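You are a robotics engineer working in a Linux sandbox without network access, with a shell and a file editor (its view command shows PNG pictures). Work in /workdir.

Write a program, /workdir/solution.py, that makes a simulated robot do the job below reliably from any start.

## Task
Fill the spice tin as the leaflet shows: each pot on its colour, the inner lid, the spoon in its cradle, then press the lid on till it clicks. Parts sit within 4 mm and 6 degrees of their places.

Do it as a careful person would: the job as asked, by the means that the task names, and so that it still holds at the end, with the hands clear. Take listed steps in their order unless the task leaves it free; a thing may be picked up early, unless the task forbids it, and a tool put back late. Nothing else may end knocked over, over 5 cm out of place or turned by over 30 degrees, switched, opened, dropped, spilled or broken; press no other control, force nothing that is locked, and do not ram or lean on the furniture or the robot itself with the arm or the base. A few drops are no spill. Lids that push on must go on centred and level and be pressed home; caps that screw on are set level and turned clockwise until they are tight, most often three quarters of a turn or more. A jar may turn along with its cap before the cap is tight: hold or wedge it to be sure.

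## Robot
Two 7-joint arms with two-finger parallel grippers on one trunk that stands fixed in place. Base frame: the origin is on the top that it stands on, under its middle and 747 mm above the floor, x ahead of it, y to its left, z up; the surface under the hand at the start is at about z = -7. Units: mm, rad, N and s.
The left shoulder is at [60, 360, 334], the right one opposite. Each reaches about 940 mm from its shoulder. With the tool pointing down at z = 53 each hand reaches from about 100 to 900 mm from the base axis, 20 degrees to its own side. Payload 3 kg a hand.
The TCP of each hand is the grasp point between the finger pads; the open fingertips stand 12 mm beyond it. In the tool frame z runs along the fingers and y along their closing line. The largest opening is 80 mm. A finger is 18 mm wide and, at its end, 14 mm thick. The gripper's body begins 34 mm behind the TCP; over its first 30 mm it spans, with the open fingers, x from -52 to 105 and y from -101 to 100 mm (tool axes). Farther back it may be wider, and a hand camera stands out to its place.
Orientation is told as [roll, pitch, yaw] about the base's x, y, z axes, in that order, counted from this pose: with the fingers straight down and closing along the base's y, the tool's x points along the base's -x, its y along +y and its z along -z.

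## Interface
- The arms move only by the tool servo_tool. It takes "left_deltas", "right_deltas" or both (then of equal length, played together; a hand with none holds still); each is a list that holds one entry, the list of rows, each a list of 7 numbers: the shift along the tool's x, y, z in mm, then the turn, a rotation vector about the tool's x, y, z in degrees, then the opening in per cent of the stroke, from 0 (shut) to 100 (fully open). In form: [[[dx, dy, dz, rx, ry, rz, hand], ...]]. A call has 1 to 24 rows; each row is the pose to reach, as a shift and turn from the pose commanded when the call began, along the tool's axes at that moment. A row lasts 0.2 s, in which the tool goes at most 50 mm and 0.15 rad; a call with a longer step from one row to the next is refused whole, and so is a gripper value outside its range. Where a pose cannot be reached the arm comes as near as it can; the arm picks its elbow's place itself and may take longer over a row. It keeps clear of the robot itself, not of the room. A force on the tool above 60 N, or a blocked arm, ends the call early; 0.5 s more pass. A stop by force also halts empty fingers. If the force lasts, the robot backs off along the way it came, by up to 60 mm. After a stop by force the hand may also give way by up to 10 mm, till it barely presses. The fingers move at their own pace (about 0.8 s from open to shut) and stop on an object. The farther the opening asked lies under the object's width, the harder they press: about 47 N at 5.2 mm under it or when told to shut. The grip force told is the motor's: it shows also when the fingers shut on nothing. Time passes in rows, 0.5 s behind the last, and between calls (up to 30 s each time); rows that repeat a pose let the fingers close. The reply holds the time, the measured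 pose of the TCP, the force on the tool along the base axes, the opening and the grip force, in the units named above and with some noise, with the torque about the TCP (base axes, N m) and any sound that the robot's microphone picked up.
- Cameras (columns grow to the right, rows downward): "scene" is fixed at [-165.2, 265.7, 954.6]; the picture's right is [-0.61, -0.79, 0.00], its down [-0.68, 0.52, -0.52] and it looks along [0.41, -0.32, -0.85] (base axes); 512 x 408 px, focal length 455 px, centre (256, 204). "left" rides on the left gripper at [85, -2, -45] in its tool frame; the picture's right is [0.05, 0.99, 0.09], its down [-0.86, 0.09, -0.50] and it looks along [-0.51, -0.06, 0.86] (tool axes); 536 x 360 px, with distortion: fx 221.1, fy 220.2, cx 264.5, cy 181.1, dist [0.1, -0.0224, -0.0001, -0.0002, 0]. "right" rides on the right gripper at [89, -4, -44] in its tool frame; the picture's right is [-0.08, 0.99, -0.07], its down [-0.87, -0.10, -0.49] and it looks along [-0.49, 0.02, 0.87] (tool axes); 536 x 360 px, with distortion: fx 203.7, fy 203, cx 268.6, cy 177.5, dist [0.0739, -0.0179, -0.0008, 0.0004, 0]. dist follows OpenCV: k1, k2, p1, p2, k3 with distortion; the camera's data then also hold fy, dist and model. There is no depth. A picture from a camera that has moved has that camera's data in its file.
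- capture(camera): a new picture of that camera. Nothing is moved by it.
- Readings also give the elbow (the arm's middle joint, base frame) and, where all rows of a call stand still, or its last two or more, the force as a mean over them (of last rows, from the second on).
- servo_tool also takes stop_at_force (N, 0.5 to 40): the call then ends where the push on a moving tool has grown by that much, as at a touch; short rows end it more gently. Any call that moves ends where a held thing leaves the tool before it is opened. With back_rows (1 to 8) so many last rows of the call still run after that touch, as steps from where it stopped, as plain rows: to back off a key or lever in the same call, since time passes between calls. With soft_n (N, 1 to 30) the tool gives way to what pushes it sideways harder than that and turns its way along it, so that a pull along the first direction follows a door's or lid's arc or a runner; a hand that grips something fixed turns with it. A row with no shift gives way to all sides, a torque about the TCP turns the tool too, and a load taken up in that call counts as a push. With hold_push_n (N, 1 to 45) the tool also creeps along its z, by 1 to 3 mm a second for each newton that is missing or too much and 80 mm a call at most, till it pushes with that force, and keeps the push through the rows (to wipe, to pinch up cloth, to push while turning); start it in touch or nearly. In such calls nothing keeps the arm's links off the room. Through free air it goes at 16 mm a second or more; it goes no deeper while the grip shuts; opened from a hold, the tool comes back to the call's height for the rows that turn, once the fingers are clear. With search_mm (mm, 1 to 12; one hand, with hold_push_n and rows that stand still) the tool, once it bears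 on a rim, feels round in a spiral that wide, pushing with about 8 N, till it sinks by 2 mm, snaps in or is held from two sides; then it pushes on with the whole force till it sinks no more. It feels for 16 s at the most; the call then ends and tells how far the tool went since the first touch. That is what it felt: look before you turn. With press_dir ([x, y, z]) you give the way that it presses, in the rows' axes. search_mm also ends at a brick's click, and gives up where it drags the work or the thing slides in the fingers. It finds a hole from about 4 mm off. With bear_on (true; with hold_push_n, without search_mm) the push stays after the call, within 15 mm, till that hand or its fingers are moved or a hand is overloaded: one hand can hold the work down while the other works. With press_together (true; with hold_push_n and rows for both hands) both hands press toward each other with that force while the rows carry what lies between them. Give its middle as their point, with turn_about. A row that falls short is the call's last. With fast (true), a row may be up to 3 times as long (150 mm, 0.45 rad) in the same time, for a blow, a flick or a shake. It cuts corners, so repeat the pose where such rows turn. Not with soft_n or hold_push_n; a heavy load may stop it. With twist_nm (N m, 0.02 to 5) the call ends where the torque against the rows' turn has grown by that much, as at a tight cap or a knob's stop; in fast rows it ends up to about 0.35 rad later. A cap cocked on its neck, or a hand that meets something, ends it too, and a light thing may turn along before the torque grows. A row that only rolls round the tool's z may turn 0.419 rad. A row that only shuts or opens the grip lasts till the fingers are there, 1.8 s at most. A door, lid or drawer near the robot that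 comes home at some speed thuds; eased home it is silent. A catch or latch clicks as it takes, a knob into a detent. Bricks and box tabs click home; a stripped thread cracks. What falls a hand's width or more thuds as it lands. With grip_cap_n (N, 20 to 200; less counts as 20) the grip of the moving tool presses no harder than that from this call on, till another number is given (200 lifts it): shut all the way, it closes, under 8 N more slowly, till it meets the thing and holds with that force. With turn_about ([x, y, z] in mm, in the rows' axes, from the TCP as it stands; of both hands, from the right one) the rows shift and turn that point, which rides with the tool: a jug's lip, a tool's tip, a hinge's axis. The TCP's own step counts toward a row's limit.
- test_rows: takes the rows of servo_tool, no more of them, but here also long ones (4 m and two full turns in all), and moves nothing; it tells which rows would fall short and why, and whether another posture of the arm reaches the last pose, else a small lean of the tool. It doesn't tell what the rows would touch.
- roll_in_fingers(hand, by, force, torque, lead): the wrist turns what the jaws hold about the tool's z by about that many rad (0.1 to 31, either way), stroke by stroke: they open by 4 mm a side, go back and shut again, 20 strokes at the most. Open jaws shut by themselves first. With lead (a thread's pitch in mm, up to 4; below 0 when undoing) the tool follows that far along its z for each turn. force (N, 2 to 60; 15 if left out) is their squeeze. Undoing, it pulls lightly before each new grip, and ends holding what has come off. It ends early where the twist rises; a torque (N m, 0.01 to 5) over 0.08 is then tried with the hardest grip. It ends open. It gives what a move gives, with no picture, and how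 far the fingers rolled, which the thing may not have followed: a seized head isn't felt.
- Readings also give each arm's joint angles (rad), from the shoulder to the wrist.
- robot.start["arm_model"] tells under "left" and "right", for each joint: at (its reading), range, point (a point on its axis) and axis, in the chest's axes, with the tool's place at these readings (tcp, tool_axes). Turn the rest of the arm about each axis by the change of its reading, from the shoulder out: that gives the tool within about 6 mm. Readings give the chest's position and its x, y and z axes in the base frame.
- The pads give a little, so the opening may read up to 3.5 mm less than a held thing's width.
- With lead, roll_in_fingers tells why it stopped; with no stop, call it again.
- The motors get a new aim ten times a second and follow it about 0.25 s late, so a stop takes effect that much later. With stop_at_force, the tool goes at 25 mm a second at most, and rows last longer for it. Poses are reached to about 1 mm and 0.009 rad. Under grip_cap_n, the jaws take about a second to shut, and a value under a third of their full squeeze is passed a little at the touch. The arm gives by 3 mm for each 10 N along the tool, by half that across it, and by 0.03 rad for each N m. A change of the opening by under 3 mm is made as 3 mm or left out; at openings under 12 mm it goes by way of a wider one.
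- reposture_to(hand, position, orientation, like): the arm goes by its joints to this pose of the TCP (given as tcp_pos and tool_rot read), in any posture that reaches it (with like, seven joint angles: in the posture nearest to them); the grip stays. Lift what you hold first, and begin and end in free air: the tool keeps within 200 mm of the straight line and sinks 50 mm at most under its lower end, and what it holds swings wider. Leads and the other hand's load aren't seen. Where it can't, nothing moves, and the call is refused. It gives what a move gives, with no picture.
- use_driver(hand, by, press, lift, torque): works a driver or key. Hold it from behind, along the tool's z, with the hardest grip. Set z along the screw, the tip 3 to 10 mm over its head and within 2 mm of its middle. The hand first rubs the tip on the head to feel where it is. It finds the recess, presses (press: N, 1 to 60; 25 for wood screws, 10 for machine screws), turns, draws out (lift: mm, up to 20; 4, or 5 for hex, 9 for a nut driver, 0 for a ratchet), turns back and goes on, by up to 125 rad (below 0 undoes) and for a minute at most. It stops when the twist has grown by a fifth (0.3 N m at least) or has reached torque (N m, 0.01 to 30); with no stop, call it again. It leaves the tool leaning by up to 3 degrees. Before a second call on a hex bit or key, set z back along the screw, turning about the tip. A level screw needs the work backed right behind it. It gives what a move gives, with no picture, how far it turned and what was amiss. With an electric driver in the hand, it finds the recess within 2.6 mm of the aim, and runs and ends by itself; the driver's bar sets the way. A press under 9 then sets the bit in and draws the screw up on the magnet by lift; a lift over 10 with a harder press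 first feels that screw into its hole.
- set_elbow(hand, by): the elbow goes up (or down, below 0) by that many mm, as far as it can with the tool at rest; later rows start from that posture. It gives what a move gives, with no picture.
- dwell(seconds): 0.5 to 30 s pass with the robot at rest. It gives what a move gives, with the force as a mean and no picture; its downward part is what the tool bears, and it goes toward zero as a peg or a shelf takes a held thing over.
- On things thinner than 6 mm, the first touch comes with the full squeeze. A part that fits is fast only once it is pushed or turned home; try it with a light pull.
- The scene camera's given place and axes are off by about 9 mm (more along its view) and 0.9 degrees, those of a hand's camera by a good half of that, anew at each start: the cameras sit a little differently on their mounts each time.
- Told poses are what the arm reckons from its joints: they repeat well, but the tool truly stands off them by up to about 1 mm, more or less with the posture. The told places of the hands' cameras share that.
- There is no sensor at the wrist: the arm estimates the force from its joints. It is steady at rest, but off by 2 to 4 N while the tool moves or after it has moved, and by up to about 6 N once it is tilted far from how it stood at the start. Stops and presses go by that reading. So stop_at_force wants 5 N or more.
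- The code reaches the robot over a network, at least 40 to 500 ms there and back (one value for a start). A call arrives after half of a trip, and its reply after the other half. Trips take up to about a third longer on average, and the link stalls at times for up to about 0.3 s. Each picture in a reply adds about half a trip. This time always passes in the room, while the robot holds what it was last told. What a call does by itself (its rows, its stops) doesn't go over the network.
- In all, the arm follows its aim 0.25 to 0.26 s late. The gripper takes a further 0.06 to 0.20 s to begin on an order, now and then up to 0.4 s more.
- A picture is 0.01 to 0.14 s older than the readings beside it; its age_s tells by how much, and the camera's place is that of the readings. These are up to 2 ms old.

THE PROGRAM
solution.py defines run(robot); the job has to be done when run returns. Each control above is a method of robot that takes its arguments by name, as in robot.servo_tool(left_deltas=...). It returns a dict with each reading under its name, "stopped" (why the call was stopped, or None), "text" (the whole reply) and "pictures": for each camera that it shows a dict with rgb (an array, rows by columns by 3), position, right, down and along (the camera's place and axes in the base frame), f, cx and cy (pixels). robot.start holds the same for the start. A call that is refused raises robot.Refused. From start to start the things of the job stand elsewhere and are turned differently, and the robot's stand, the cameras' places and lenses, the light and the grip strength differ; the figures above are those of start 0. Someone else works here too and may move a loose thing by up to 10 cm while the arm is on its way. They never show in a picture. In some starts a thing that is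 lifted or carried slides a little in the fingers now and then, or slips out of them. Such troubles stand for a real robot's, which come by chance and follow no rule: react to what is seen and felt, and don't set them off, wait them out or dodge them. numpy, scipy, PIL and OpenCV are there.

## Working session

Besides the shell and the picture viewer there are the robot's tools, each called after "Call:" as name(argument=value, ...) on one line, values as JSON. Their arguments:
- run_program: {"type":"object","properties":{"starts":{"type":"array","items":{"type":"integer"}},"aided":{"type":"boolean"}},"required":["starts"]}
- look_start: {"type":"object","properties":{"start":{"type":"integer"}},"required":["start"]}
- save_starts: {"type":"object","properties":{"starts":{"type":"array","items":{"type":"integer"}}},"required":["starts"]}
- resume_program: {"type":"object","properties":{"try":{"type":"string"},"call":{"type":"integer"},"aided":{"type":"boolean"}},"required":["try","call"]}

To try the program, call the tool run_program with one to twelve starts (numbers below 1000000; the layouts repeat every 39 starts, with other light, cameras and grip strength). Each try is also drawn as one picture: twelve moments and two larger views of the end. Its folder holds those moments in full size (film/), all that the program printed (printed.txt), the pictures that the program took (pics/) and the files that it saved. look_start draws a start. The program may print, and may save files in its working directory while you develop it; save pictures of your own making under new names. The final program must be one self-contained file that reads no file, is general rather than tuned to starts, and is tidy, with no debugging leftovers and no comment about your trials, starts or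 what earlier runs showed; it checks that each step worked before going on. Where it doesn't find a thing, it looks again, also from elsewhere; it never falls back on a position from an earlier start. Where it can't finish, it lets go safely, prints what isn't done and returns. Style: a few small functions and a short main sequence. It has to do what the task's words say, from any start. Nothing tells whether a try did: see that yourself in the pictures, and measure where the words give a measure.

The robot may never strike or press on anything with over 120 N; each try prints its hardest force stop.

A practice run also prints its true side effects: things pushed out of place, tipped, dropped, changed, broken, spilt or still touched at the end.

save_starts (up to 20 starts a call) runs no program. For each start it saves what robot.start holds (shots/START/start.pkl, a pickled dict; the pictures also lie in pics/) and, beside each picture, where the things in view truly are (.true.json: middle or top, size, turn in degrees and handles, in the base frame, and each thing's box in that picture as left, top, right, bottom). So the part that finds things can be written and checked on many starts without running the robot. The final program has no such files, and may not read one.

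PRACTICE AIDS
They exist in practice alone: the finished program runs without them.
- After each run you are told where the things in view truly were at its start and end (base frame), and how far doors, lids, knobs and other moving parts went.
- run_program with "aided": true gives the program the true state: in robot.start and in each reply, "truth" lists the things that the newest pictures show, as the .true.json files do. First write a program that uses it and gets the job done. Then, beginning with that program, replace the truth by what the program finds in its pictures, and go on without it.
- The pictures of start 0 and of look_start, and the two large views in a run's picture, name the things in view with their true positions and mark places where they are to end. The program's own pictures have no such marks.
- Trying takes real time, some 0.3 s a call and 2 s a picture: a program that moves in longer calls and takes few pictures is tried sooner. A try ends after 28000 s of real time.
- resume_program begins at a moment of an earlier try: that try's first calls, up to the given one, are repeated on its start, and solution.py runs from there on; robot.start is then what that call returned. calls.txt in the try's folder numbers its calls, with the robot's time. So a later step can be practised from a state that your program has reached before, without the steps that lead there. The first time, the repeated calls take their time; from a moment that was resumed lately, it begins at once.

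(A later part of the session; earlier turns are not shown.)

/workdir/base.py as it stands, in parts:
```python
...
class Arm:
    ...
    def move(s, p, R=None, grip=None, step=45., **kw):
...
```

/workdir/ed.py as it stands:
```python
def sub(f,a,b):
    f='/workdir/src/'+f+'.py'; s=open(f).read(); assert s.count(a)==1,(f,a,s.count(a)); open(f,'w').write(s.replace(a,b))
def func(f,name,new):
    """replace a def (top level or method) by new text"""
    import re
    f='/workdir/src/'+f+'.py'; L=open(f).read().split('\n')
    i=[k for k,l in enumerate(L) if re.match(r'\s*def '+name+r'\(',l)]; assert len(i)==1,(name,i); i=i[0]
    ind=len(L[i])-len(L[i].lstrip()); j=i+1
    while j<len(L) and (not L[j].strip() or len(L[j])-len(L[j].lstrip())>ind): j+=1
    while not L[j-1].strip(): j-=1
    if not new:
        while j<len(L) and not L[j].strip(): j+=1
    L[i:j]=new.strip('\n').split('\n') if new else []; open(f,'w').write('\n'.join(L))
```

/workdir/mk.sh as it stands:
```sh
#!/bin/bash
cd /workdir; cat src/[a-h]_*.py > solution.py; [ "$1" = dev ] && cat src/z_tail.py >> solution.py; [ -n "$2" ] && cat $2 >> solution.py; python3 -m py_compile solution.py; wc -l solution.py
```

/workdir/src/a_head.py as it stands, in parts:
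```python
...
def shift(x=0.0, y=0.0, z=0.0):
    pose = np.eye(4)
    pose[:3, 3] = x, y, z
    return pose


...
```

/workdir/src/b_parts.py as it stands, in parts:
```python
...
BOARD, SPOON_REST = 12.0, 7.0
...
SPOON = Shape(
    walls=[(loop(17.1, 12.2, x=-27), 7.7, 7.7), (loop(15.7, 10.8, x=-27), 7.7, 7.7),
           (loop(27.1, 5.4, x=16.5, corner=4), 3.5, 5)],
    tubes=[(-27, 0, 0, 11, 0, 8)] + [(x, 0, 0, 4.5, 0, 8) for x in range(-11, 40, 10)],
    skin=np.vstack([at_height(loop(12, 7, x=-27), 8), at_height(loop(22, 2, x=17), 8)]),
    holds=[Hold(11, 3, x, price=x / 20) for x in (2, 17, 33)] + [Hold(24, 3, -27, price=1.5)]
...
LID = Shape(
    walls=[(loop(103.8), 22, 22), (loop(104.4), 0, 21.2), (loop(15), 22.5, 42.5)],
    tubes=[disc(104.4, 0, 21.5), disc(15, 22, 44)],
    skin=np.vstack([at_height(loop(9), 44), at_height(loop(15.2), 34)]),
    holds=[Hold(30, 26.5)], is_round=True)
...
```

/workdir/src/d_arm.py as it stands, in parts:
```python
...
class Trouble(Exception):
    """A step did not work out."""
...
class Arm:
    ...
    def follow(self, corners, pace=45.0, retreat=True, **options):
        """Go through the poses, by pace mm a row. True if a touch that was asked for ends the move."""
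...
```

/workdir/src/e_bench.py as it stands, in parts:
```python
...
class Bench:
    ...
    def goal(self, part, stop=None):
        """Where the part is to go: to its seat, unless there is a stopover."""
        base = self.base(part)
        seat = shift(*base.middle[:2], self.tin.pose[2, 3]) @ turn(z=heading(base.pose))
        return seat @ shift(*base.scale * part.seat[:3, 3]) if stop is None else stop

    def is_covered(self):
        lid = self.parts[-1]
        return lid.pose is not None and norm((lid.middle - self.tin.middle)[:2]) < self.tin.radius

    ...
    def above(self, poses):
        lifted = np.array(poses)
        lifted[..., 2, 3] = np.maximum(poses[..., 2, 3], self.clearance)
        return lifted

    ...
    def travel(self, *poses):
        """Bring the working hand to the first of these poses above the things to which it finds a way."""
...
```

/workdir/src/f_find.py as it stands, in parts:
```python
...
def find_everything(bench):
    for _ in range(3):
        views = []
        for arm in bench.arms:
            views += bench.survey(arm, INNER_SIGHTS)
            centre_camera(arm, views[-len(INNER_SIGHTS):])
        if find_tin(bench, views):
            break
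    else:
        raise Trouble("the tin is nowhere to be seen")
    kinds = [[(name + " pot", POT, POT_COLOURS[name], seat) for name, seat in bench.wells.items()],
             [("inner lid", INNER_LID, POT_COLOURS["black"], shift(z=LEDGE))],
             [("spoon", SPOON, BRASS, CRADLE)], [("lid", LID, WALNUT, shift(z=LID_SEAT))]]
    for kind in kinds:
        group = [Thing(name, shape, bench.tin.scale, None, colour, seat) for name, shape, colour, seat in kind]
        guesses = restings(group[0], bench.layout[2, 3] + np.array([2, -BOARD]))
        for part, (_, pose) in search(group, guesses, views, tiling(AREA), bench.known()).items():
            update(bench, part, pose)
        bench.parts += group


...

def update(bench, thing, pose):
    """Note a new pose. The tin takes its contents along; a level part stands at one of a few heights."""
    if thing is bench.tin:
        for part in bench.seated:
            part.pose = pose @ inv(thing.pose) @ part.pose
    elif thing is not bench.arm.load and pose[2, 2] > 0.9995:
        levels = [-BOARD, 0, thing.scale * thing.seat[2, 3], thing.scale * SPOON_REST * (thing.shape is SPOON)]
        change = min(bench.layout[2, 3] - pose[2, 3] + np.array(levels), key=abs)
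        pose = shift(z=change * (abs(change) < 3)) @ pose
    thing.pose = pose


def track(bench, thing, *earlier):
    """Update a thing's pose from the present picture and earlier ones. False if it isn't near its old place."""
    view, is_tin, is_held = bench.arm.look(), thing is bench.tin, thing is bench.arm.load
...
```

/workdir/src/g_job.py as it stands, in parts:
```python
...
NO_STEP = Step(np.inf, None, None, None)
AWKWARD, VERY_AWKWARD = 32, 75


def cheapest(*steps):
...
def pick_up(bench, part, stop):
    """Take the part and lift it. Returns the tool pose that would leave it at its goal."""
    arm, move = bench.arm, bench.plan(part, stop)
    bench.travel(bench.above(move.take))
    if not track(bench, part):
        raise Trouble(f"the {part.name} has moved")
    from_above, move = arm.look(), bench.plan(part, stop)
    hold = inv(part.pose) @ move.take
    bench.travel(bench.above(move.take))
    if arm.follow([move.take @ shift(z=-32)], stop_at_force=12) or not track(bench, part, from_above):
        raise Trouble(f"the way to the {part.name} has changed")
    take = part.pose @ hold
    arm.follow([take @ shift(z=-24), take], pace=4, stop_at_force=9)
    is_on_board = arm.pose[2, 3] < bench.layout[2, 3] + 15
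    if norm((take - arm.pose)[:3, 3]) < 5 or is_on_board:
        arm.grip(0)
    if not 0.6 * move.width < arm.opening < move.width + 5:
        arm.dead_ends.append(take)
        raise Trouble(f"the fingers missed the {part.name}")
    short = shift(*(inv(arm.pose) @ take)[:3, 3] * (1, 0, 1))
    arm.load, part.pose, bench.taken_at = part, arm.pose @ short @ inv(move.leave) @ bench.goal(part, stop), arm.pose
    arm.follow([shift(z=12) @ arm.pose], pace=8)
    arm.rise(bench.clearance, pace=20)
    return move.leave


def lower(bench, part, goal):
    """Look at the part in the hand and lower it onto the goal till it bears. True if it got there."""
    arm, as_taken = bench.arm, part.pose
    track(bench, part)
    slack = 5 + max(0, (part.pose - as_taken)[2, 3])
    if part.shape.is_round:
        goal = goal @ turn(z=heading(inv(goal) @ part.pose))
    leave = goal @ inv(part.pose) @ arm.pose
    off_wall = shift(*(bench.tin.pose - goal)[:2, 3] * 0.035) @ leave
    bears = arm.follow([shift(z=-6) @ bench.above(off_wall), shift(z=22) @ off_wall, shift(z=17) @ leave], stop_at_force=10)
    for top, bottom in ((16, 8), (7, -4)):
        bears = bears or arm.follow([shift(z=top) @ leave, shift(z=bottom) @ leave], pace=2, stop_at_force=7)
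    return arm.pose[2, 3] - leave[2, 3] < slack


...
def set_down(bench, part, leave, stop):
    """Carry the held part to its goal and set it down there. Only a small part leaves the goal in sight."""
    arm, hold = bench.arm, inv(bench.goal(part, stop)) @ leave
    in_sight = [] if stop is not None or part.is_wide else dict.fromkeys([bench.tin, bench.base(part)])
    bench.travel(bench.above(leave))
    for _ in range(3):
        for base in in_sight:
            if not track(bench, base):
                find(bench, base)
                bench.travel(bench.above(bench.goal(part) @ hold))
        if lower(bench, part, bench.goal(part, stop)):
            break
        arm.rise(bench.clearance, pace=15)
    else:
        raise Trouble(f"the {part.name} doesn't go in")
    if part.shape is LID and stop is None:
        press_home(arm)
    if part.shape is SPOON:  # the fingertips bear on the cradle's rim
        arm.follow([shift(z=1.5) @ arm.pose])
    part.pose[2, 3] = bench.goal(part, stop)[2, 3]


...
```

View /workdir/tmp/a.png

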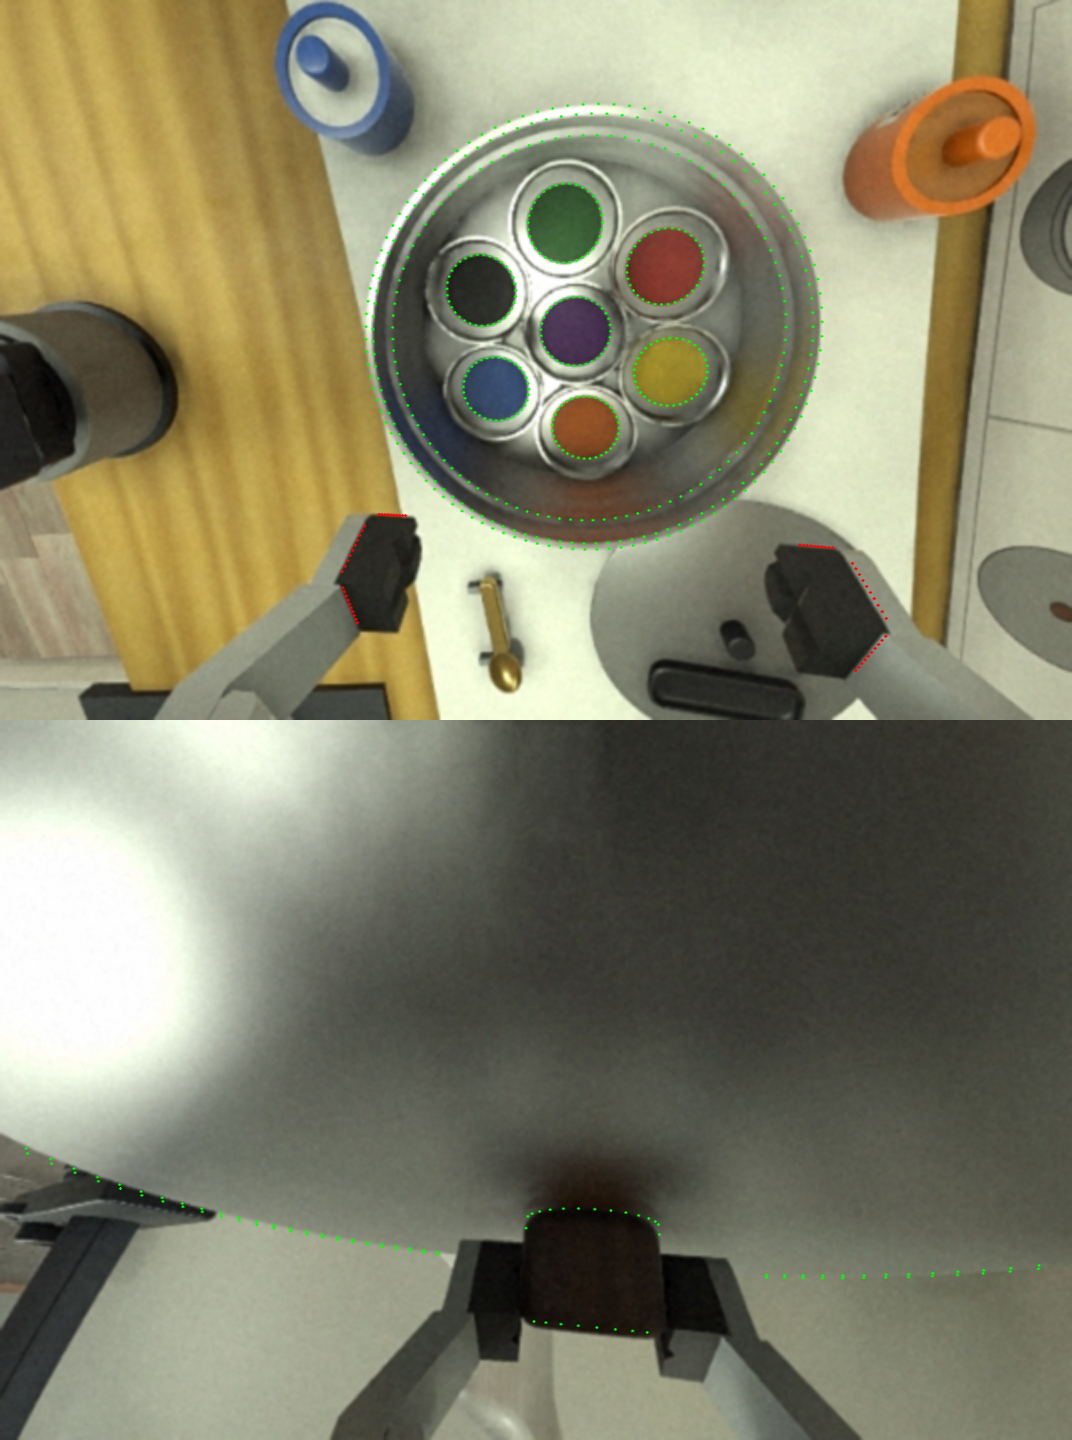

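```bash
cd /workdir && sed -n '/PUT spoon/,/PUT lid/p' runs/028_start38/log.txt | sed 's/ q \[[^]]*\]//' | cut -c1-170 | sed -n '6,30p'; sed -n '/PUT red/,/PUT yel/p' runs/028_start14/log.txt | grep -B4 "out of reach" | cut -c1-330 | head -24
```

```text
 389.2      repos l [ 169.2 -107.7  319.8] rot [-0.  0. 85.] F [0.6 1.8 0.2] w 80.1 
 391.1      servo l [ 200.1 -243.6  151.1] rot [ 0. 20. 86.] F [-1.9  2.5  1.2] w 26.0 
 391.1   track #61 ok sc0.66 mm0.19 spoon c[ 198.3 -280.5   20. ] yaw83.6 tilt0.0 ERR [0.3 0.5 3. ] dyaw -1.4 ttilt 0 (0.1s)
 393.2      servo l [ 202.3 -247.1  150.5] rot [ 0. 10. 83.] F [-1.   0.4  0. ] w 26.0 
 397.3      servo l [ 202.8 -240.9   63.3] rot [-0. 10. 83.] F [-1.9 -0.1  1.9] w 26.0 
 397.3   track #62 ok sc0.67 mm0.26 spoon c[ 197.1 -280.6   16.6] yaw84.6 tilt0.0 ERR [-0.9  0.4 -0.4] dyaw -0.4 ttilt 0 (0.1s)
 399.8      servo l [ 200.1 -246.9   28.7] rot [ 0. 10. 85.] F [-0.3  2.4  2.2] w 26.0 
 401.2      servo l [ 200.3 -246.7   28.7] rot [ 0. 10. 85.] F [-0.5  2.4  2.5] w 10.6 
 402.2      servo l [ 200.1 -246.3   41.3] rot [ 0. 10. 85.] F [-0.3  0.5 -0.6] w 10.6 
 404.0      servo l [ 200.2 -247.1  150.4] rot [ 0. 10. 85.] F [-0.1  0.9 -1.1] w 10.6 
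 409.4      servo l [ 240.2 -133.3  150.3] rot [  -3.    5. -132.] F [ 0.  -0.8  0.8] w 10.6 
 411.2      servo l [ 247.9 -110.8  150.4] rot [ -0.  10. -96.] F [-0.6 -0.2 -0.4] w 10.6 
 411.2   track #63 ok sc0.78 mm0.25 tin c[300.7 -81.5  43.3] yaw-95.9 tilt0.0 ERR [-0.3  0.5  0.3] dyaw -0.9 ttilt 0 (0.4s)
 411.2   track #63 ok sc0.71 mm0.15 inner lid c[301.3 -82.3  76.3] yaw-95.8 tilt0.0 ERR [ 0.3 -0.3  0.3] dyaw 0.2 ttilt 0 (0.1s)
 411.2   track held #63 ok sc0.59 mm-1.00 spoon c[251.7 -75.  141.5] yaw-95.8 tilt0.2 ERR [0.7 1.  3.5] dyaw 0.2 ttilt 0 (0.0s)
 414.3      servo l [ 248.1 -113.2  103.3] rot [  0.  10. -96.] F [-0.9  0.1 -0.5] w 10.6 
 416.1      servo l [ 248.5 -113.2   94.7] rot [  0.  10. -96.] F [0.7 0.2 0.4] w 10.6 
 417.6      servo l [ 249.2 -113.8   91.8] rot [ -0.  10. -96.] F [-1.1  0.5  0.6] w 10.6 stopped in row 5 (left hand): TOUCH
 417.6   lower ok dz 5.7 (0.1s)
 418.3      servo l [ 249.  -112.6   92.6] rot [ -0.  10. -96.] F [-1.   0.7 -1.2] w 10.6 
 419.7      servo l [ 248.9 -112.6   93. ] rot [ -0.  10. -96.] F [-1.4  0.7 -1. ] w 20.7 
 420.7      servo l [ 248.8 -117.1  117.8] rot [ -0.  10. -96.] F [-2.1  1.  -0.2] w 20.7 
 421.8      servo l [ 248.6 -116.8  150.2] rot [ -0.  10. -96.] F [-1.1  0.   1.1] w 20.7 
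 421.8   track #65 ok sc0.63 mm0.30 spoon c[252.4 -79.4  77.1] yaw-95.2 tilt0.0 ERR [ 0.4 -1.4  0.1] dyaw -0.2 ttilt 0 (0.1s)
 421.8   seated? True [2.  0.5] (0.0s)
 239.7      test left hand would fall short: row 1 (row 1: the arm would meet the robot's body; short by 125.0 mm and 0.0 rad; another posture of the arm reaches the last pose)
 243.4      servo l [152.4 216.8 320.9] rot [-21. -34. 131.] F [ 0.1 -0.2 -2. ] w 30.6 q [ 2.2 -1.1 -0.8  2.7 -0.4  2.1 -2.2] 
 245.9      repos l [241.7  25.9 319.8] rot [  0.  -0. 122.] F [-1.1  0.   0. ] w 30.6 q [ 1.2 -0.5 -0.1  2.6 -0.1  1.  -3. ] 
 250.2      servo l [123.3 247.  152.4] rot [-24. -35. 129.] F [-0.4 -0.5 -1.8] w 30.6 q [ 2.2 -0.9 -1.2  3.  -0.8  1.6 -2.2] 
 253.2      servo l [121.9 231.   97.6] rot [-23. -35. 128.] F [-1.2  0.  -1.4] w 30.6 q [ 2.5 -0.6 -1.5  3.  -0.8  1.3 -2.2] left hand out of reach, approached as far as the arm can: row 2 (row 2: the arm would meet the robot's body; short by 18.0 mm and 0.0 rad)
 253.2 TROUBLE the left arm stopped: out of reach
--
 321.8      test left hand would fall short: row 1 (row 1: the arm would meet the robot's body; short by 127.0 mm and 0.0 rad; another posture of the arm reaches the last pose)
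 325.5      servo l [153.7 216.6 320.3] rot [-22. -34. 131.] F [-0.6  0.  -2.6] w 30.6 q [ 2.2 -1.1 -0.8  2.7 -0.5  2.1 -2.2] 
 328.0      repos l [242.6  26.5 320.4] rot [  0.   0. 122.] F [-1.  -0.2 -0.2] w 30.6 q [ 1.2 -0.5 -0.1  2.6 -0.1  1.  -3. ] 
 331.9      servo l [122.8 247.2 152.5] rot [-23. -34. 129.] F [-0.9 -0.3 -1.9] w 30.6 q [ 2.2 -0.9 -1.2  3.  -0.8  1.6 -2.2] 
 334.5      servo l [122.7 232.2 105.3] rot [-23. -35. 129.] F [-0.2  0.  -1.3] w 30.6 q [ 2.4 -0.7 -1.4  3.  -0.8  1.3 -2.2] left hand out of reach, approached as far as the arm can: row 2 (row 2: the arm would meet the robot's body; short by 25.0 mm and 0.0 rad)
 334.5 TROUBLE the left arm stopped: out of reach
```

```bash
cd /workdir && cat > tmp/e31.py <<'EOF'
from ed import *
sub('g_job','''    bench.travel(bench.above(move.take))
    if arm.follow([move.take @ shift(z=-32)]''','''    arm.dead_ends.append(move.take)  # until it has worked
    bench.travel(bench.above(move.take))
    if arm.follow([move.take @ shift(z=-32)]''')
sub('g_job','''        arm.dead_ends.append(take)
        raise Trouble(f"the fingers missed the {part.name}")
''','''        raise Trouble(f"the fingers missed the {part.name}")
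    arm.dead_ends.pop()
''')
sub('g_job','slack = 5 + max(0,','slack = (3.5 if part.shape is LID else 5) + max(0,')
sub('g_job','''    for _ in range(3):
        for base in in_sight:''','''    for nudge in NUDGES:
        for base in in_sight:''')
sub('g_job','if lower(bench, part, bench.goal(part, stop)):','if lower(bench, part, shift(*nudge) @ bench.goal(part, stop)):')
sub('g_job','AWKWARD, VERY_AWKWARD = 32, 75\n','AWKWARD, VERY_AWKWARD = 32, 75\nNUDGES = (0, 0), (0, 0), (2, 0), (-2, 0), (0, 2), (0, -2)  # for a part that catches on a rim\n')
func('f_find','update','''
def update(bench, thing, pose):
    """Note a new pose. The tin takes its contents along; a level part stands at one of a few heights."""
    if thing is bench.tin:
        for part in bench.seated:
            part.pose = pose @ inv(thing.pose) @ part.pose
    elif thing is not bench.arm.load and pose[2, 2] > 0.9995:
        levels, limit = [-BOARD, 0, thing.scale * SPOON_REST * (thing.shape is SPOON)], 4.5
        if bench.is_over_tin(pose):
            levels, limit = [thing.scale * thing.seat[2, 3]], 2
        change = min(bench.layout[2, 3] - pose[2, 3] + np.array(levels), key=abs)
        pose = shift(z=change * (abs(change) < limit)) @ pose
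    thing.pose = pose
''')
func('e_bench','is_covered','''
    def is_over_tin(self, pose):
        return pose is not None and norm((pose - self.tin.pose)[:2, 3]) < self.tin.radius

    def is_covered(self):
        return self.is_over_tin(self.parts[-1].pose)
''')
EOF
PYTHONPATH=. python3 tmp/e31.py && ./mk.sh dev
```

```text
1338 solution.py
```

Call:
run_program(starts=[11,12,13,18,19,20,25,30,33,37,49,53], aided=true)

```text
start 11: the program ran to its end; ended at 628 s after 397 calls; force stops 0; side effects: none; picture: runs/029_start11/film.png
truly, at the start (base frame, mm): yellow spice pot middle [486.0, 67.0, 36.0], turned 33.0 degrees; red spice pot middle [501.0, -73.0, 36.0], turned 39.0 degrees; green spice pot middle [334.0, 300.0, 24.0], turned 64.0 degrees; black spice pot middle [279.0, 161.0, 36.0], turned 60.0 degrees; blue spice pot middle [331.0, 203.0, 36.0], turned 148.0 degrees; orange spice pot middle [277.0, 59.0, 36.0], turned -116.0 degrees; purple spice pot middle [446.0, 271.0, 24.0], turned -90.0 degrees; flat inner lid middle [415.0, -306.0, 19.0], turned 6.0 degrees; brass spice spoon middle [224.0, -286.0, 20.0], turned -93.0 degrees; spice tin lid middle [229.0, -564.0, 29.0], turned 159.0 degrees; leaflet middle [628.0, -167.0, 131.0], turned -93.0 degrees; white prep board middle [342.0, -168.0, 7.0], turned -93.0 degrees; steel spice tin middle [316.0, -91.0, 46.0], turned -93.0 degrees
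truly, at the end (base frame, mm): flat inner lid middle [315.0, -92.0, 78.0], turned -94.0 degrees; brass spice spoon middle [268.0, -88.0, 79.0], turned -93.0 degrees; spice tin lid middle [316.0, -91.0, 95.0], turned -138.0 degrees; steel spice tin middle [316.0, -91.0, 46.0], turned -93.0 degrees; white prep board middle [342.0, -168.0, 7.0], turned -93.0 degrees; leaflet middle [628.0, -167.0, 131.0], turned -93.0 degrees; white spoon middle [582.0, 844.0, 8.0], turned -129.0 degrees; blue ramekin middle [682.0, 829.0, 22.0], turned -93.0 degrees; wooden tasting tray middle [595.0, 842.0, 8.0], turned -144.0 degrees
Done: the tin is filled and its lid has clicked home.

start 12: the program ran to its end; ended at 635 s after 371 calls; force stops 0; side effects: none; picture: runs/029_start12/film.png
truly, at the start (base frame, mm): yellow spice pot middle [454.0, 319.0, 28.0], turned -175.0 degrees; red spice pot middle [350.0, 130.0, 33.0], turned 126.0 degrees; green spice pot middle [274.0, 146.0, 33.0], turned -3.0 degrees; black spice pot middle [296.0, 338.0, 21.0], turned -99.0 degrees; blue spice pot middle [378.0, 355.0, 21.0], turned -108.0 degrees; orange spice pot middle [229.0, 214.0, 33.0], turned 74.0 degrees; purple spice pot middle [453.0, 170.0, 33.0], turned 135.0 degrees; flat inner lid middle [441.0, -230.0, 15.0], turned 97.0 degrees; brass spice spoon middle [256.0, -236.0, 16.0], turned -89.0 degrees; spice tin lid middle [311.0, -421.0, 28.0], turned 30.0 degrees; leaflet middle [650.0, -101.0, 126.0], turned -88.0 degrees; white prep board middle [361.0, -112.0, 3.0], turned -89.0 degrees; steel spice tin middle [331.0, -38.0, 44.0], turned -89.0 degrees
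truly, at the end (base frame, mm): spice tin lid middle [332.0, -38.0, 95.0], turned 32.0 degrees; green t-shirt middle [441.0, -776.0, -4.0], its own corners (two of the hem, then the upper outer ends) [[295.0, -984.0, -5.0], [596.0, -977.0, -4.0], [669.0, -670.0, -3.0], [208.0, -680.0, -3.0]], the middle of its top edge [437.0, -596.0, -5.0], 100% lying open; white prep board middle [361.0, -112.0, 3.0], turned -89.0 degrees; leaflet middle [650.0, -101.0, 126.0], turned -88.0 degrees
Done: the tin is filled and its lid has clicked home.

start 13: the program ran to its end; ended at 568 s after 370 calls; force stops 0; side effects: none; picture: runs/029_start13/film.png
truly, at the start (base frame, mm): yellow spice pot middle [376.0, 242.0, 36.0], turned 151.0 degrees; green spice pot middle [463.0, -39.0, 36.0], turned -90.0 degrees; black spice pot middle [492.0, 49.0, 36.0], turned -144.0 degrees; blue spice pot middle [498.0, 155.0, 36.0], turned -81.0 degrees; purple spice pot middle [461.0, 255.0, 36.0], turned -179.0 degrees; flat inner lid middle [397.0, -290.0, 18.0], turned -109.0 degrees; brass spice spoon middle [237.0, -285.0, 20.0], turned -91.0 degrees; spice tin lid middle [287.0, -569.0, 32.0], turned 113.0 degrees; leaflet middle [637.0, -163.0, 130.0], turned -91.0 degrees; steel spice tin middle [324.0, -78.0, 47.0], turned -91.0 degrees; white prep board middle [352.0, -158.0, 6.0], turned -91.0 degrees
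truly, at the end (base frame, mm): yellow spice pot middle [382.0, -115.0, 40.0], turned 155.0 degrees; red spice pot middle [383.0, -47.0, 40.0], turned -2.0 degrees; green spice pot middle [326.0, -14.0, 40.0], turned -39.0 degrees; black spice pot middle [269.0, -47.0, 40.0], turned -19.0 degrees; blue spice pot middle [268.0, -112.0, 40.0], turned -59.0 degrees; purple spice pot middle [325.0, -81.0, 40.0], turned 172.0 degrees; flat inner lid middle [325.0, -80.0, 81.0], turned -91.0 degrees; brass spice spoon middle [275.0, -78.0, 82.0], turned -89.0 degrees; spice tin lid middle [325.0, -80.0, 98.0], turned 163.0 degrees; steel spice tin middle [325.0, -80.0, 47.0], turned -91.0 degrees; white prep board middle [352.0, -158.0, 6.0], turned -91.0 degrees; wooden tasting tray middle [574.0, 779.0, 8.0], turned -93.0 degrees; leaflet middle [637.0, -163.0, 130.0], turned -91.0 degrees
Done: the tin is filled and its lid has clicked home.

start 18: the program ran to its end; ended at 573 s after 375 calls; force stops 0; side effects: none; picture: runs/029_start18/film.png
truly, at the start (base frame, mm): yellow spice pot middle [497.0, -72.0, 34.0], turned 9.0 degrees; red spice pot middle [510.0, 213.0, 34.0], turned 68.0 degrees; green spice pot middle [238.0, 220.0, 34.0], turned 115.0 degrees; black spice pot middle [402.0, 310.0, 22.0], turned 122.0 degrees; blue spice pot middle [320.0, 64.0, 34.0], turned 127.0 degrees; orange spice pot middle [189.0, 80.0, 27.0], turned 45.0 degrees; purple spice pot middle [470.0, 133.0, 34.0], turned -8.0 degrees; flat inner lid middle [423.0, -283.0, 17.0], turned 84.0 degrees; brass spice spoon middle [243.0, -263.0, 19.0], turned -94.0 degrees; spice tin lid middle [262.0, -559.0, 27.0], turned 38.0 degrees; leaflet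 middle [644.0, -172.0, 128.0], turned -94.0 degrees; white prep board middle [360.0, -151.0, 5.0], turned -94.0 degrees; steel spice tin middle [337.0, -74.0, 44.0], turned -94.0 degrees
truly, at the end (base frame, mm): flat inner lid middle [338.0, -76.0, 76.0], turned -96.0 degrees; brass spice spoon middle [289.0, -70.0, 77.0], turned -96.0 degrees; spice tin lid middle [337.0, -75.0, 92.0], turned 108.0 degrees; steel spice tin middle [337.0, -75.0, 44.0], turned -94.0 degrees; white prep board middle [360.0, -151.0, 5.0], turned -94.0 degrees; wooden tasting tray middle [625.0, 775.0, 6.0], turned -99.0 degrees; white spoon middle [613.0, 766.0, 6.0], turned -84.0 degrees; leaflet middle [644.0, -172.0, 128.0], turned -94.0 degrees; blue ramekin middle [734.0, 840.0, 22.0], turned -94.0 degrees
Done: the tin is filled and its lid has clicked home.

start 19: the program ran to its end; ended at 484 s after 390 calls; force stops 0; side effects: none; picture: runs/029_start19/film.png
truly, at the start (base frame, mm): yellow spice pot middle [338.0, 269.0, 26.0], turned -74.0 degrees; red spice pot middle [173.0, 135.0, 26.0], turned 31.0 degrees; green spice pot middle [441.0, 183.0, 26.0], turned -104.0 degrees; black spice pot middle [445.0, 288.0, 26.0], turned 13.0 degrees; blue spice pot middle [340.0, 357.0, 15.0], turned -86.0 degrees; orange spice pot middle [476.0, 1.0, 26.0], turned 158.0 degrees; purple spice pot middle [265.0, 215.0, 26.0], turned -76.0 degrees; flat inner lid middle [407.0, -234.0, 10.0], turned 165.0 degrees; brass spice spoon middle [255.0, -251.0, 12.0], turned -57.0 degrees; spice tin lid middle [256.0, -485.0, 20.0], turned -177.0 degrees; leaflet middle [640.0, -90.0, 123.0], turned -85.0 degrees; steel spice tin middle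 [320.0, -39.0, 36.0], turned -85.0 degrees; white prep board middle [356.0, -115.0, -1.0], turned -85.0 degrees
truly, at the end (base frame, mm): flat inner lid middle [320.0, -40.0, 66.0], turned -85.0 degrees; brass spice spoon middle [275.0, -45.0, 67.0], turned -84.0 degrees; spice tin lid middle [320.0, -40.0, 82.0], turned -114.0 degrees; steel spice tin middle [320.0, -40.0, 36.0], turned -85.0 degrees; white prep board middle [356.0, -115.0, -1.0], turned -85.0 degrees; white spoon middle [473.0, 863.0, 1.0], turned -70.0 degrees; wooden tasting tray middle [482.0, 875.0, 1.0], turned -85.0 degrees; leaflet middle [640.0, -90.0, 123.0], turned -85.0 degrees
Done: the tin is filled and its lid has clicked home.

start 20: the program ran to its end; ended at 577 s after 420 calls; force stops 0; side effects: none; picture: runs/029_start20/film.png
truly, at the start (base frame, mm): yellow spice pot middle [437.0, 286.0, 34.0], turned 31.0 degrees; red spice pot middle [153.0, 96.0, 29.0], turned 31.0 degrees; green spice pot middle [293.0, 197.0, 34.0], turned 43.0 degrees; black spice pot middle [297.0, 333.0, 23.0], turned 116.0 degrees; blue spice pot middle [449.0, 49.0, 34.0], turned -112.0 degrees; orange spice pot middle [311.0, 127.0, 34.0], turned 4.0 degrees; purple spice pot middle [214.0, 235.0, 34.0], turned -42.0 degrees; flat inner lid middle [421.0, -252.0, 17.0], turned 133.0 degrees; brass spice spoon middle [266.0, -254.0, 18.0], turned -83.0 degrees; spice tin lid middle [332.0, -542.0, 27.0], turned 168.0 degrees; leaflet middle [640.0, -86.0, 129.0], turned -83.0 degrees; white prep board middle [357.0, -120.0, 5.0], turned -83.0 degrees; steel spice tin middle [320.0, -48.0, 45.0], turned -83.0 degrees
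truly, at the end (base frame, mm): flat inner lid middle [320.0, -47.0, 77.0], turned -84.0 degrees; brass spice spoon middle [273.0, -53.0, 77.0], turned -83.0 degrees; spice tin lid middle [320.0, -47.0, 93.0], turned 163.0 degrees; steel spice tin middle [320.0, -47.0, 45.0], turned -83.0 degrees; white prep board middle [357.0, -120.0, 5.0], turned -83.0 degrees; leaflet middle [640.0, -86.0, 129.0], turned -83.0 degrees; wooden tasting tray middle [452.0, 873.0, 7.0], turned -83.0 degrees
Done: the tin is filled and its lid has clicked home.

start 25: the program ran to its end; ended at 553 s after 394 calls; force stops 0; side effects: none; picture: runs/029_start25/film.png
truly, at the start (base frame, mm): yellow spice pot middle [432.0, 124.0, 31.0], turned 33.0 degrees; red spice pot middle [415.0, 214.0, 31.0], turned -30.0 degrees; green spice pot middle [262.0, 215.0, 31.0], turned 172.0 degrees; black spice pot middle [508.0, 168.0, 31.0], turned -164.0 degrees; blue spice pot middle [477.0, 316.0, 20.0], turned -86.0 degrees; orange spice pot middle [204.0, 119.0, 31.0], turned 28.0 degrees; purple spice pot middle [362.0, 321.0, 20.0], turned -46.0 degrees; flat inner lid middle [431.0, -265.0, 15.0], turned -7.0 degrees; brass spice spoon middle [244.0, -265.0, 17.0], turned -92.0 degrees; spice tin lid middle [248.0, -521.0, 25.0], turned 5.0 degrees; leaflet middle [646.0, -133.0, 127.0], turned -90.0 degrees; steel spice tin middle [333.0, -68.0, 41.0], turned -92.0 degrees
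truly, at the end (base frame, mm): flat inner lid middle [334.0, -68.0, 71.0], turned -91.0 degrees; brass spice spoon middle [289.0, -67.0, 72.0], turned -92.0 degrees; spice tin lid middle [333.0, -68.0, 87.0], turned 70.0 degrees; steel spice tin middle [333.0, -68.0, 41.0], turned -91.0 degrees; white prep board middle [360.0, -145.0, 4.0], turned -92.0 degrees; wooden tasting tray middle [610.0, 790.0, 4.0], turned -95.0 degrees; leaflet middle [646.0, -133.0, 127.0], turned -90.0 degrees
Done: the tin is filled and its lid has clicked home.

start 30: the program ran to its end; ended at 871 s after 475 calls; force stops 0; side effects: none; picture: runs/029_start30/film.png
truly, at the start (base frame, mm): yellow spice pot middle [354.0, 90.0, 37.0], turned -157.0 degrees; red spice pot middle [460.0, 37.0, 37.0], turned 72.0 degrees; green spice pot middle [468.0, 285.0, 37.0], turned 69.0 degrees; black spice pot middle [285.0, 204.0, 37.0], turned 100.0 degrees; blue spice pot middle [364.0, 234.0, 37.0], turned 167.0 degrees; orange spice pot middle [189.0, 194.0, 37.0], turned 96.0 degrees; purple spice pot middle [345.0, 338.0, 25.0], turned -168.0 degrees; flat inner lid middle [427.0, -286.0, 20.0], turned -119.0 degrees; brass spice spoon middle [254.0, -262.0, 22.0], turned -88.0 degrees; spice tin lid middle [312.0, -479.0, 32.0], turned -127.0 degrees; leaflet middle [637.0, -127.0, 132.0], turned -86.0 degrees; steel spice tin middle [327.0, -51.0, 47.0], turned -88.0 degrees; white prep board middle [357.0, -130.0, 9.0], turned -88.0 degrees
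truly, at the end (base frame, mm): flat inner lid middle [326.0, -53.0, 77.0], turned -90.0 degrees; brass spice spoon middle [280.0, -53.0, 78.0], turned -89.0 degrees; spice tin lid middle [326.0, -52.0, 93.0], turned -101.0 degrees; steel spice tin middle [326.0, -52.0, 47.0], turned -88.0 degrees; white prep board middle [357.0, -130.0, 9.0], turned -88.0 degrees; leaflet middle [637.0, -127.0, 132.0], turned -86.0 degrees; white spoon middle [505.0, 888.0, 10.0], turned -72.0 degrees; wooden tasting tray middle [515.0, 898.0, 10.0], turned -87.0 degrees
Done: the tin is filled and its lid has clicked home.

start 33: the program ran to its end; ended at 579 s after 365 calls; force stops 0; side effects: none; picture: runs/029_start33/film.png
truly, at the start (base frame, mm): yellow spice pot middle [437.0, 162.0, 33.0], turned 150.0 degrees; red spice pot middle [166.0, 145.0, 27.0], turned 65.0 degrees; green spice pot middle [357.0, 243.0, 33.0], turned 71.0 degrees; black spice pot middle [213.0, 286.0, 33.0], turned -75.0 degrees; blue spice pot middle [465.0, 76.0, 33.0], turned -154.0 degrees; orange spice pot middle [421.0, 274.0, 33.0], turned -171.0 degrees; purple spice pot middle [368.0, 141.0, 33.0], turned 143.0 degrees; flat inner lid middle [444.0, -255.0, 16.0], turned 64.0 degrees; brass spice spoon middle [243.0, -251.0, 18.0], turned -119.0 degrees; spice tin lid middle [304.0, -523.0, 29.0], turned -73.0 degrees; leaflet middle [644.0, -122.0, 128.0], turned -90.0 degrees; white prep board middle [360.0, -124.0, 4.0], turned -90.0 degrees; steel spice tin middle [330.0, -49.0, 44.0], turned -90.0 degrees
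truly, at the end (base frame, mm): blue spice pot middle [275.0, -83.0, 37.0], turned -163.0 degrees; purple spice pot middle [330.0, -49.0, 37.0], turned 146.0 degrees; flat inner lid middle [331.0, -50.0, 76.0], turned -90.0 degrees; spice tin lid middle [329.0, -49.0, 93.0], turned -19.0 degrees; steel spice tin middle [329.0, -49.0, 44.0], turned -90.0 degrees; white prep board middle [360.0, -124.0, 4.0], turned -90.0 degrees; leaflet middle [644.0, -122.0, 128.0], turned -90.0 degrees
Done: the tin is filled and its lid has clicked home.

start 37: the program ran to its end; ended at 840 s after 559 calls; force stops 0; side effects: none; picture: runs/029_start37/film.png
truly, at the start (base frame, mm): yellow spice pot middle [347.0, 346.0, 20.0], turned 7.0 degrees; red spice pot middle [324.0, 87.0, 31.0], turned -62.0 degrees; green spice pot middle [467.0, -43.0, 31.0], turned -180.0 degrees; black spice pot middle [191.0, 129.0, 31.0], turned -139.0 degrees; blue spice pot middle [221.0, 207.0, 31.0], turned -12.0 degrees; orange spice pot middle [424.0, 249.0, 31.0], turned 15.0 degrees; purple spice pot middle [357.0, 195.0, 31.0], turned -12.0 degrees; flat inner lid middle [438.0, -265.0, 13.0], turned -115.0 degrees; brass spice spoon middle [230.0, -272.0, 12.0], turned -67.0 degrees; spice tin lid middle [266.0, -545.0, 23.0], turned 152.0 degrees; leaflet middle [633.0, -206.0, 126.0], turned -83.0 degrees; white prep board middle [346.0, -138.0, 2.0], turned -84.0 degrees; steel spice tin middle [310.0, -66.0, 42.0], turned -84.0 degrees
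truly, at the end (base frame, mm): flat inner lid middle [313.0, -66.0, 75.0], turned -84.0 degrees; brass spice spoon middle [265.0, -71.0, 75.0], turned -83.0 degrees; spice tin lid middle [312.0, -66.0, 92.0], turned -178.0 degrees; steel spice tin middle [312.0, -66.0, 42.0], turned -83.0 degrees; white prep board middle [348.0, -138.0, 2.0], turned -83.0 degrees; white spoon middle [429.0, 833.0, 2.0], turned -68.0 degrees; wooden tasting tray middle [437.0, 843.0, 2.0], turned -83.0 degrees; blue ramekin middle [522.0, 900.0, 17.0], turned -84.0 degrees; leaflet middle [633.0, -206.0, 126.0], turned -83.0 degrees
Done: the tin is filled and its lid has clicked home.

start 49: the program ran to its end; ended at 657 s after 395 calls; force stops 0; side effects: none; picture: runs/029_start49/film.png
truly, at the start (base frame, mm): yellow spice pot middle [291.0, 227.0, 32.0], turned -88.0 degrees; red spice pot middle [358.0, 259.0, 32.0], turned 57.0 degrees; green spice pot middle [439.0, 204.0, 32.0], turned 20.0 degrees; black spice pot middle [312.0, 403.0, 21.0], turned -113.0 degrees; blue spice pot middle [226.0, 145.0, 32.0], turned -96.0 degrees; orange spice pot middle [500.0, 77.0, 32.0], turned -169.0 degrees; purple spice pot middle [230.0, 257.0, 32.0], turned 139.0 degrees; flat inner lid middle [418.0, -204.0, 16.0], turned -10.0 degrees; brass spice spoon middle [260.0, -200.0, 17.0], turned 95.0 degrees; spice tin lid middle [276.0, -429.0, 28.0], turned 66.0 degrees; leaflet middle [648.0, -61.0, 128.0], turned -89.0 degrees; white prep board middle [361.0, -69.0, 4.0], turned -89.0 degrees
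truly, at the end (base frame, mm): spice tin lid middle [331.0, 10.0, 91.0], turned 72.0 degrees; steel spice tin middle [331.0, 10.0, 43.0], turned -89.0 degrees; white prep board middle [361.0, -69.0, 4.0], turned -89.0 degrees; green t-shirt middle [440.0, -733.0, -2.0], its own corners (two of the hem, then the upper outer ends) [[294.0, -941.0, -3.0], [595.0, -934.0, -2.0], [668.0, -627.0, -2.0], [208.0, -636.0, -2.0]], the middle of its top edge [436.0, -552.0, -3.0], 100% lying open; leaflet middle [648.0, -61.0, 128.0], turned -89.0 degrees
Done: the tin is filled and its lid has clicked home.

start 53: the program ran to its end; ended at 593 s after 409 calls; force stops 0; side effects: none; picture: runs/029_start53/film.png
truly, at the start (base frame, mm): yellow spice pot middle [486.0, -8.0, 38.0], turned -170.0 degrees; green spice pot middle [267.0, 302.0, 38.0], turned -72.0 degrees; black spice pot middle [383.0, 358.0, 26.0], turned 119.0 degrees; blue spice pot middle [414.0, 190.0, 38.0], turned -154.0 degrees; orange spice pot middle [159.0, 186.0, 38.0], turned -90.0 degrees; purple spice pot middle [419.0, 272.0, 38.0], turned 92.0 degrees; flat inner lid middle [437.0, -258.0, 20.0], turned 10.0 degrees; brass spice spoon middle [261.0, -250.0, 22.0], turned -83.0 degrees; spice tin lid middle [326.0, -469.0, 33.0], turned -32.0 degrees; leaflet middle [644.0, -80.0, 132.0], turned -84.0 degrees
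truly, at the end (base frame, mm): flat inner lid middle [320.0, -38.0, 80.0], turned -85.0 degrees; brass spice spoon middle [272.0, -42.0, 81.0], turned -84.0 degrees; spice tin lid middle [320.0, -38.0, 97.0], turned 13.0 degrees; steel spice tin middle [320.0, -38.0, 48.0], turned -83.0 degrees; white prep board middle [357.0, -112.0, 9.0], turned -83.0 degrees; wooden tasting tray middle [431.0, 858.0, 9.0], turned -84.0 degrees; leaflet middle [644.0, -80.0, 132.0], turned -84.0 degrees
Done: the tin is filled and its lid has clicked home.
```

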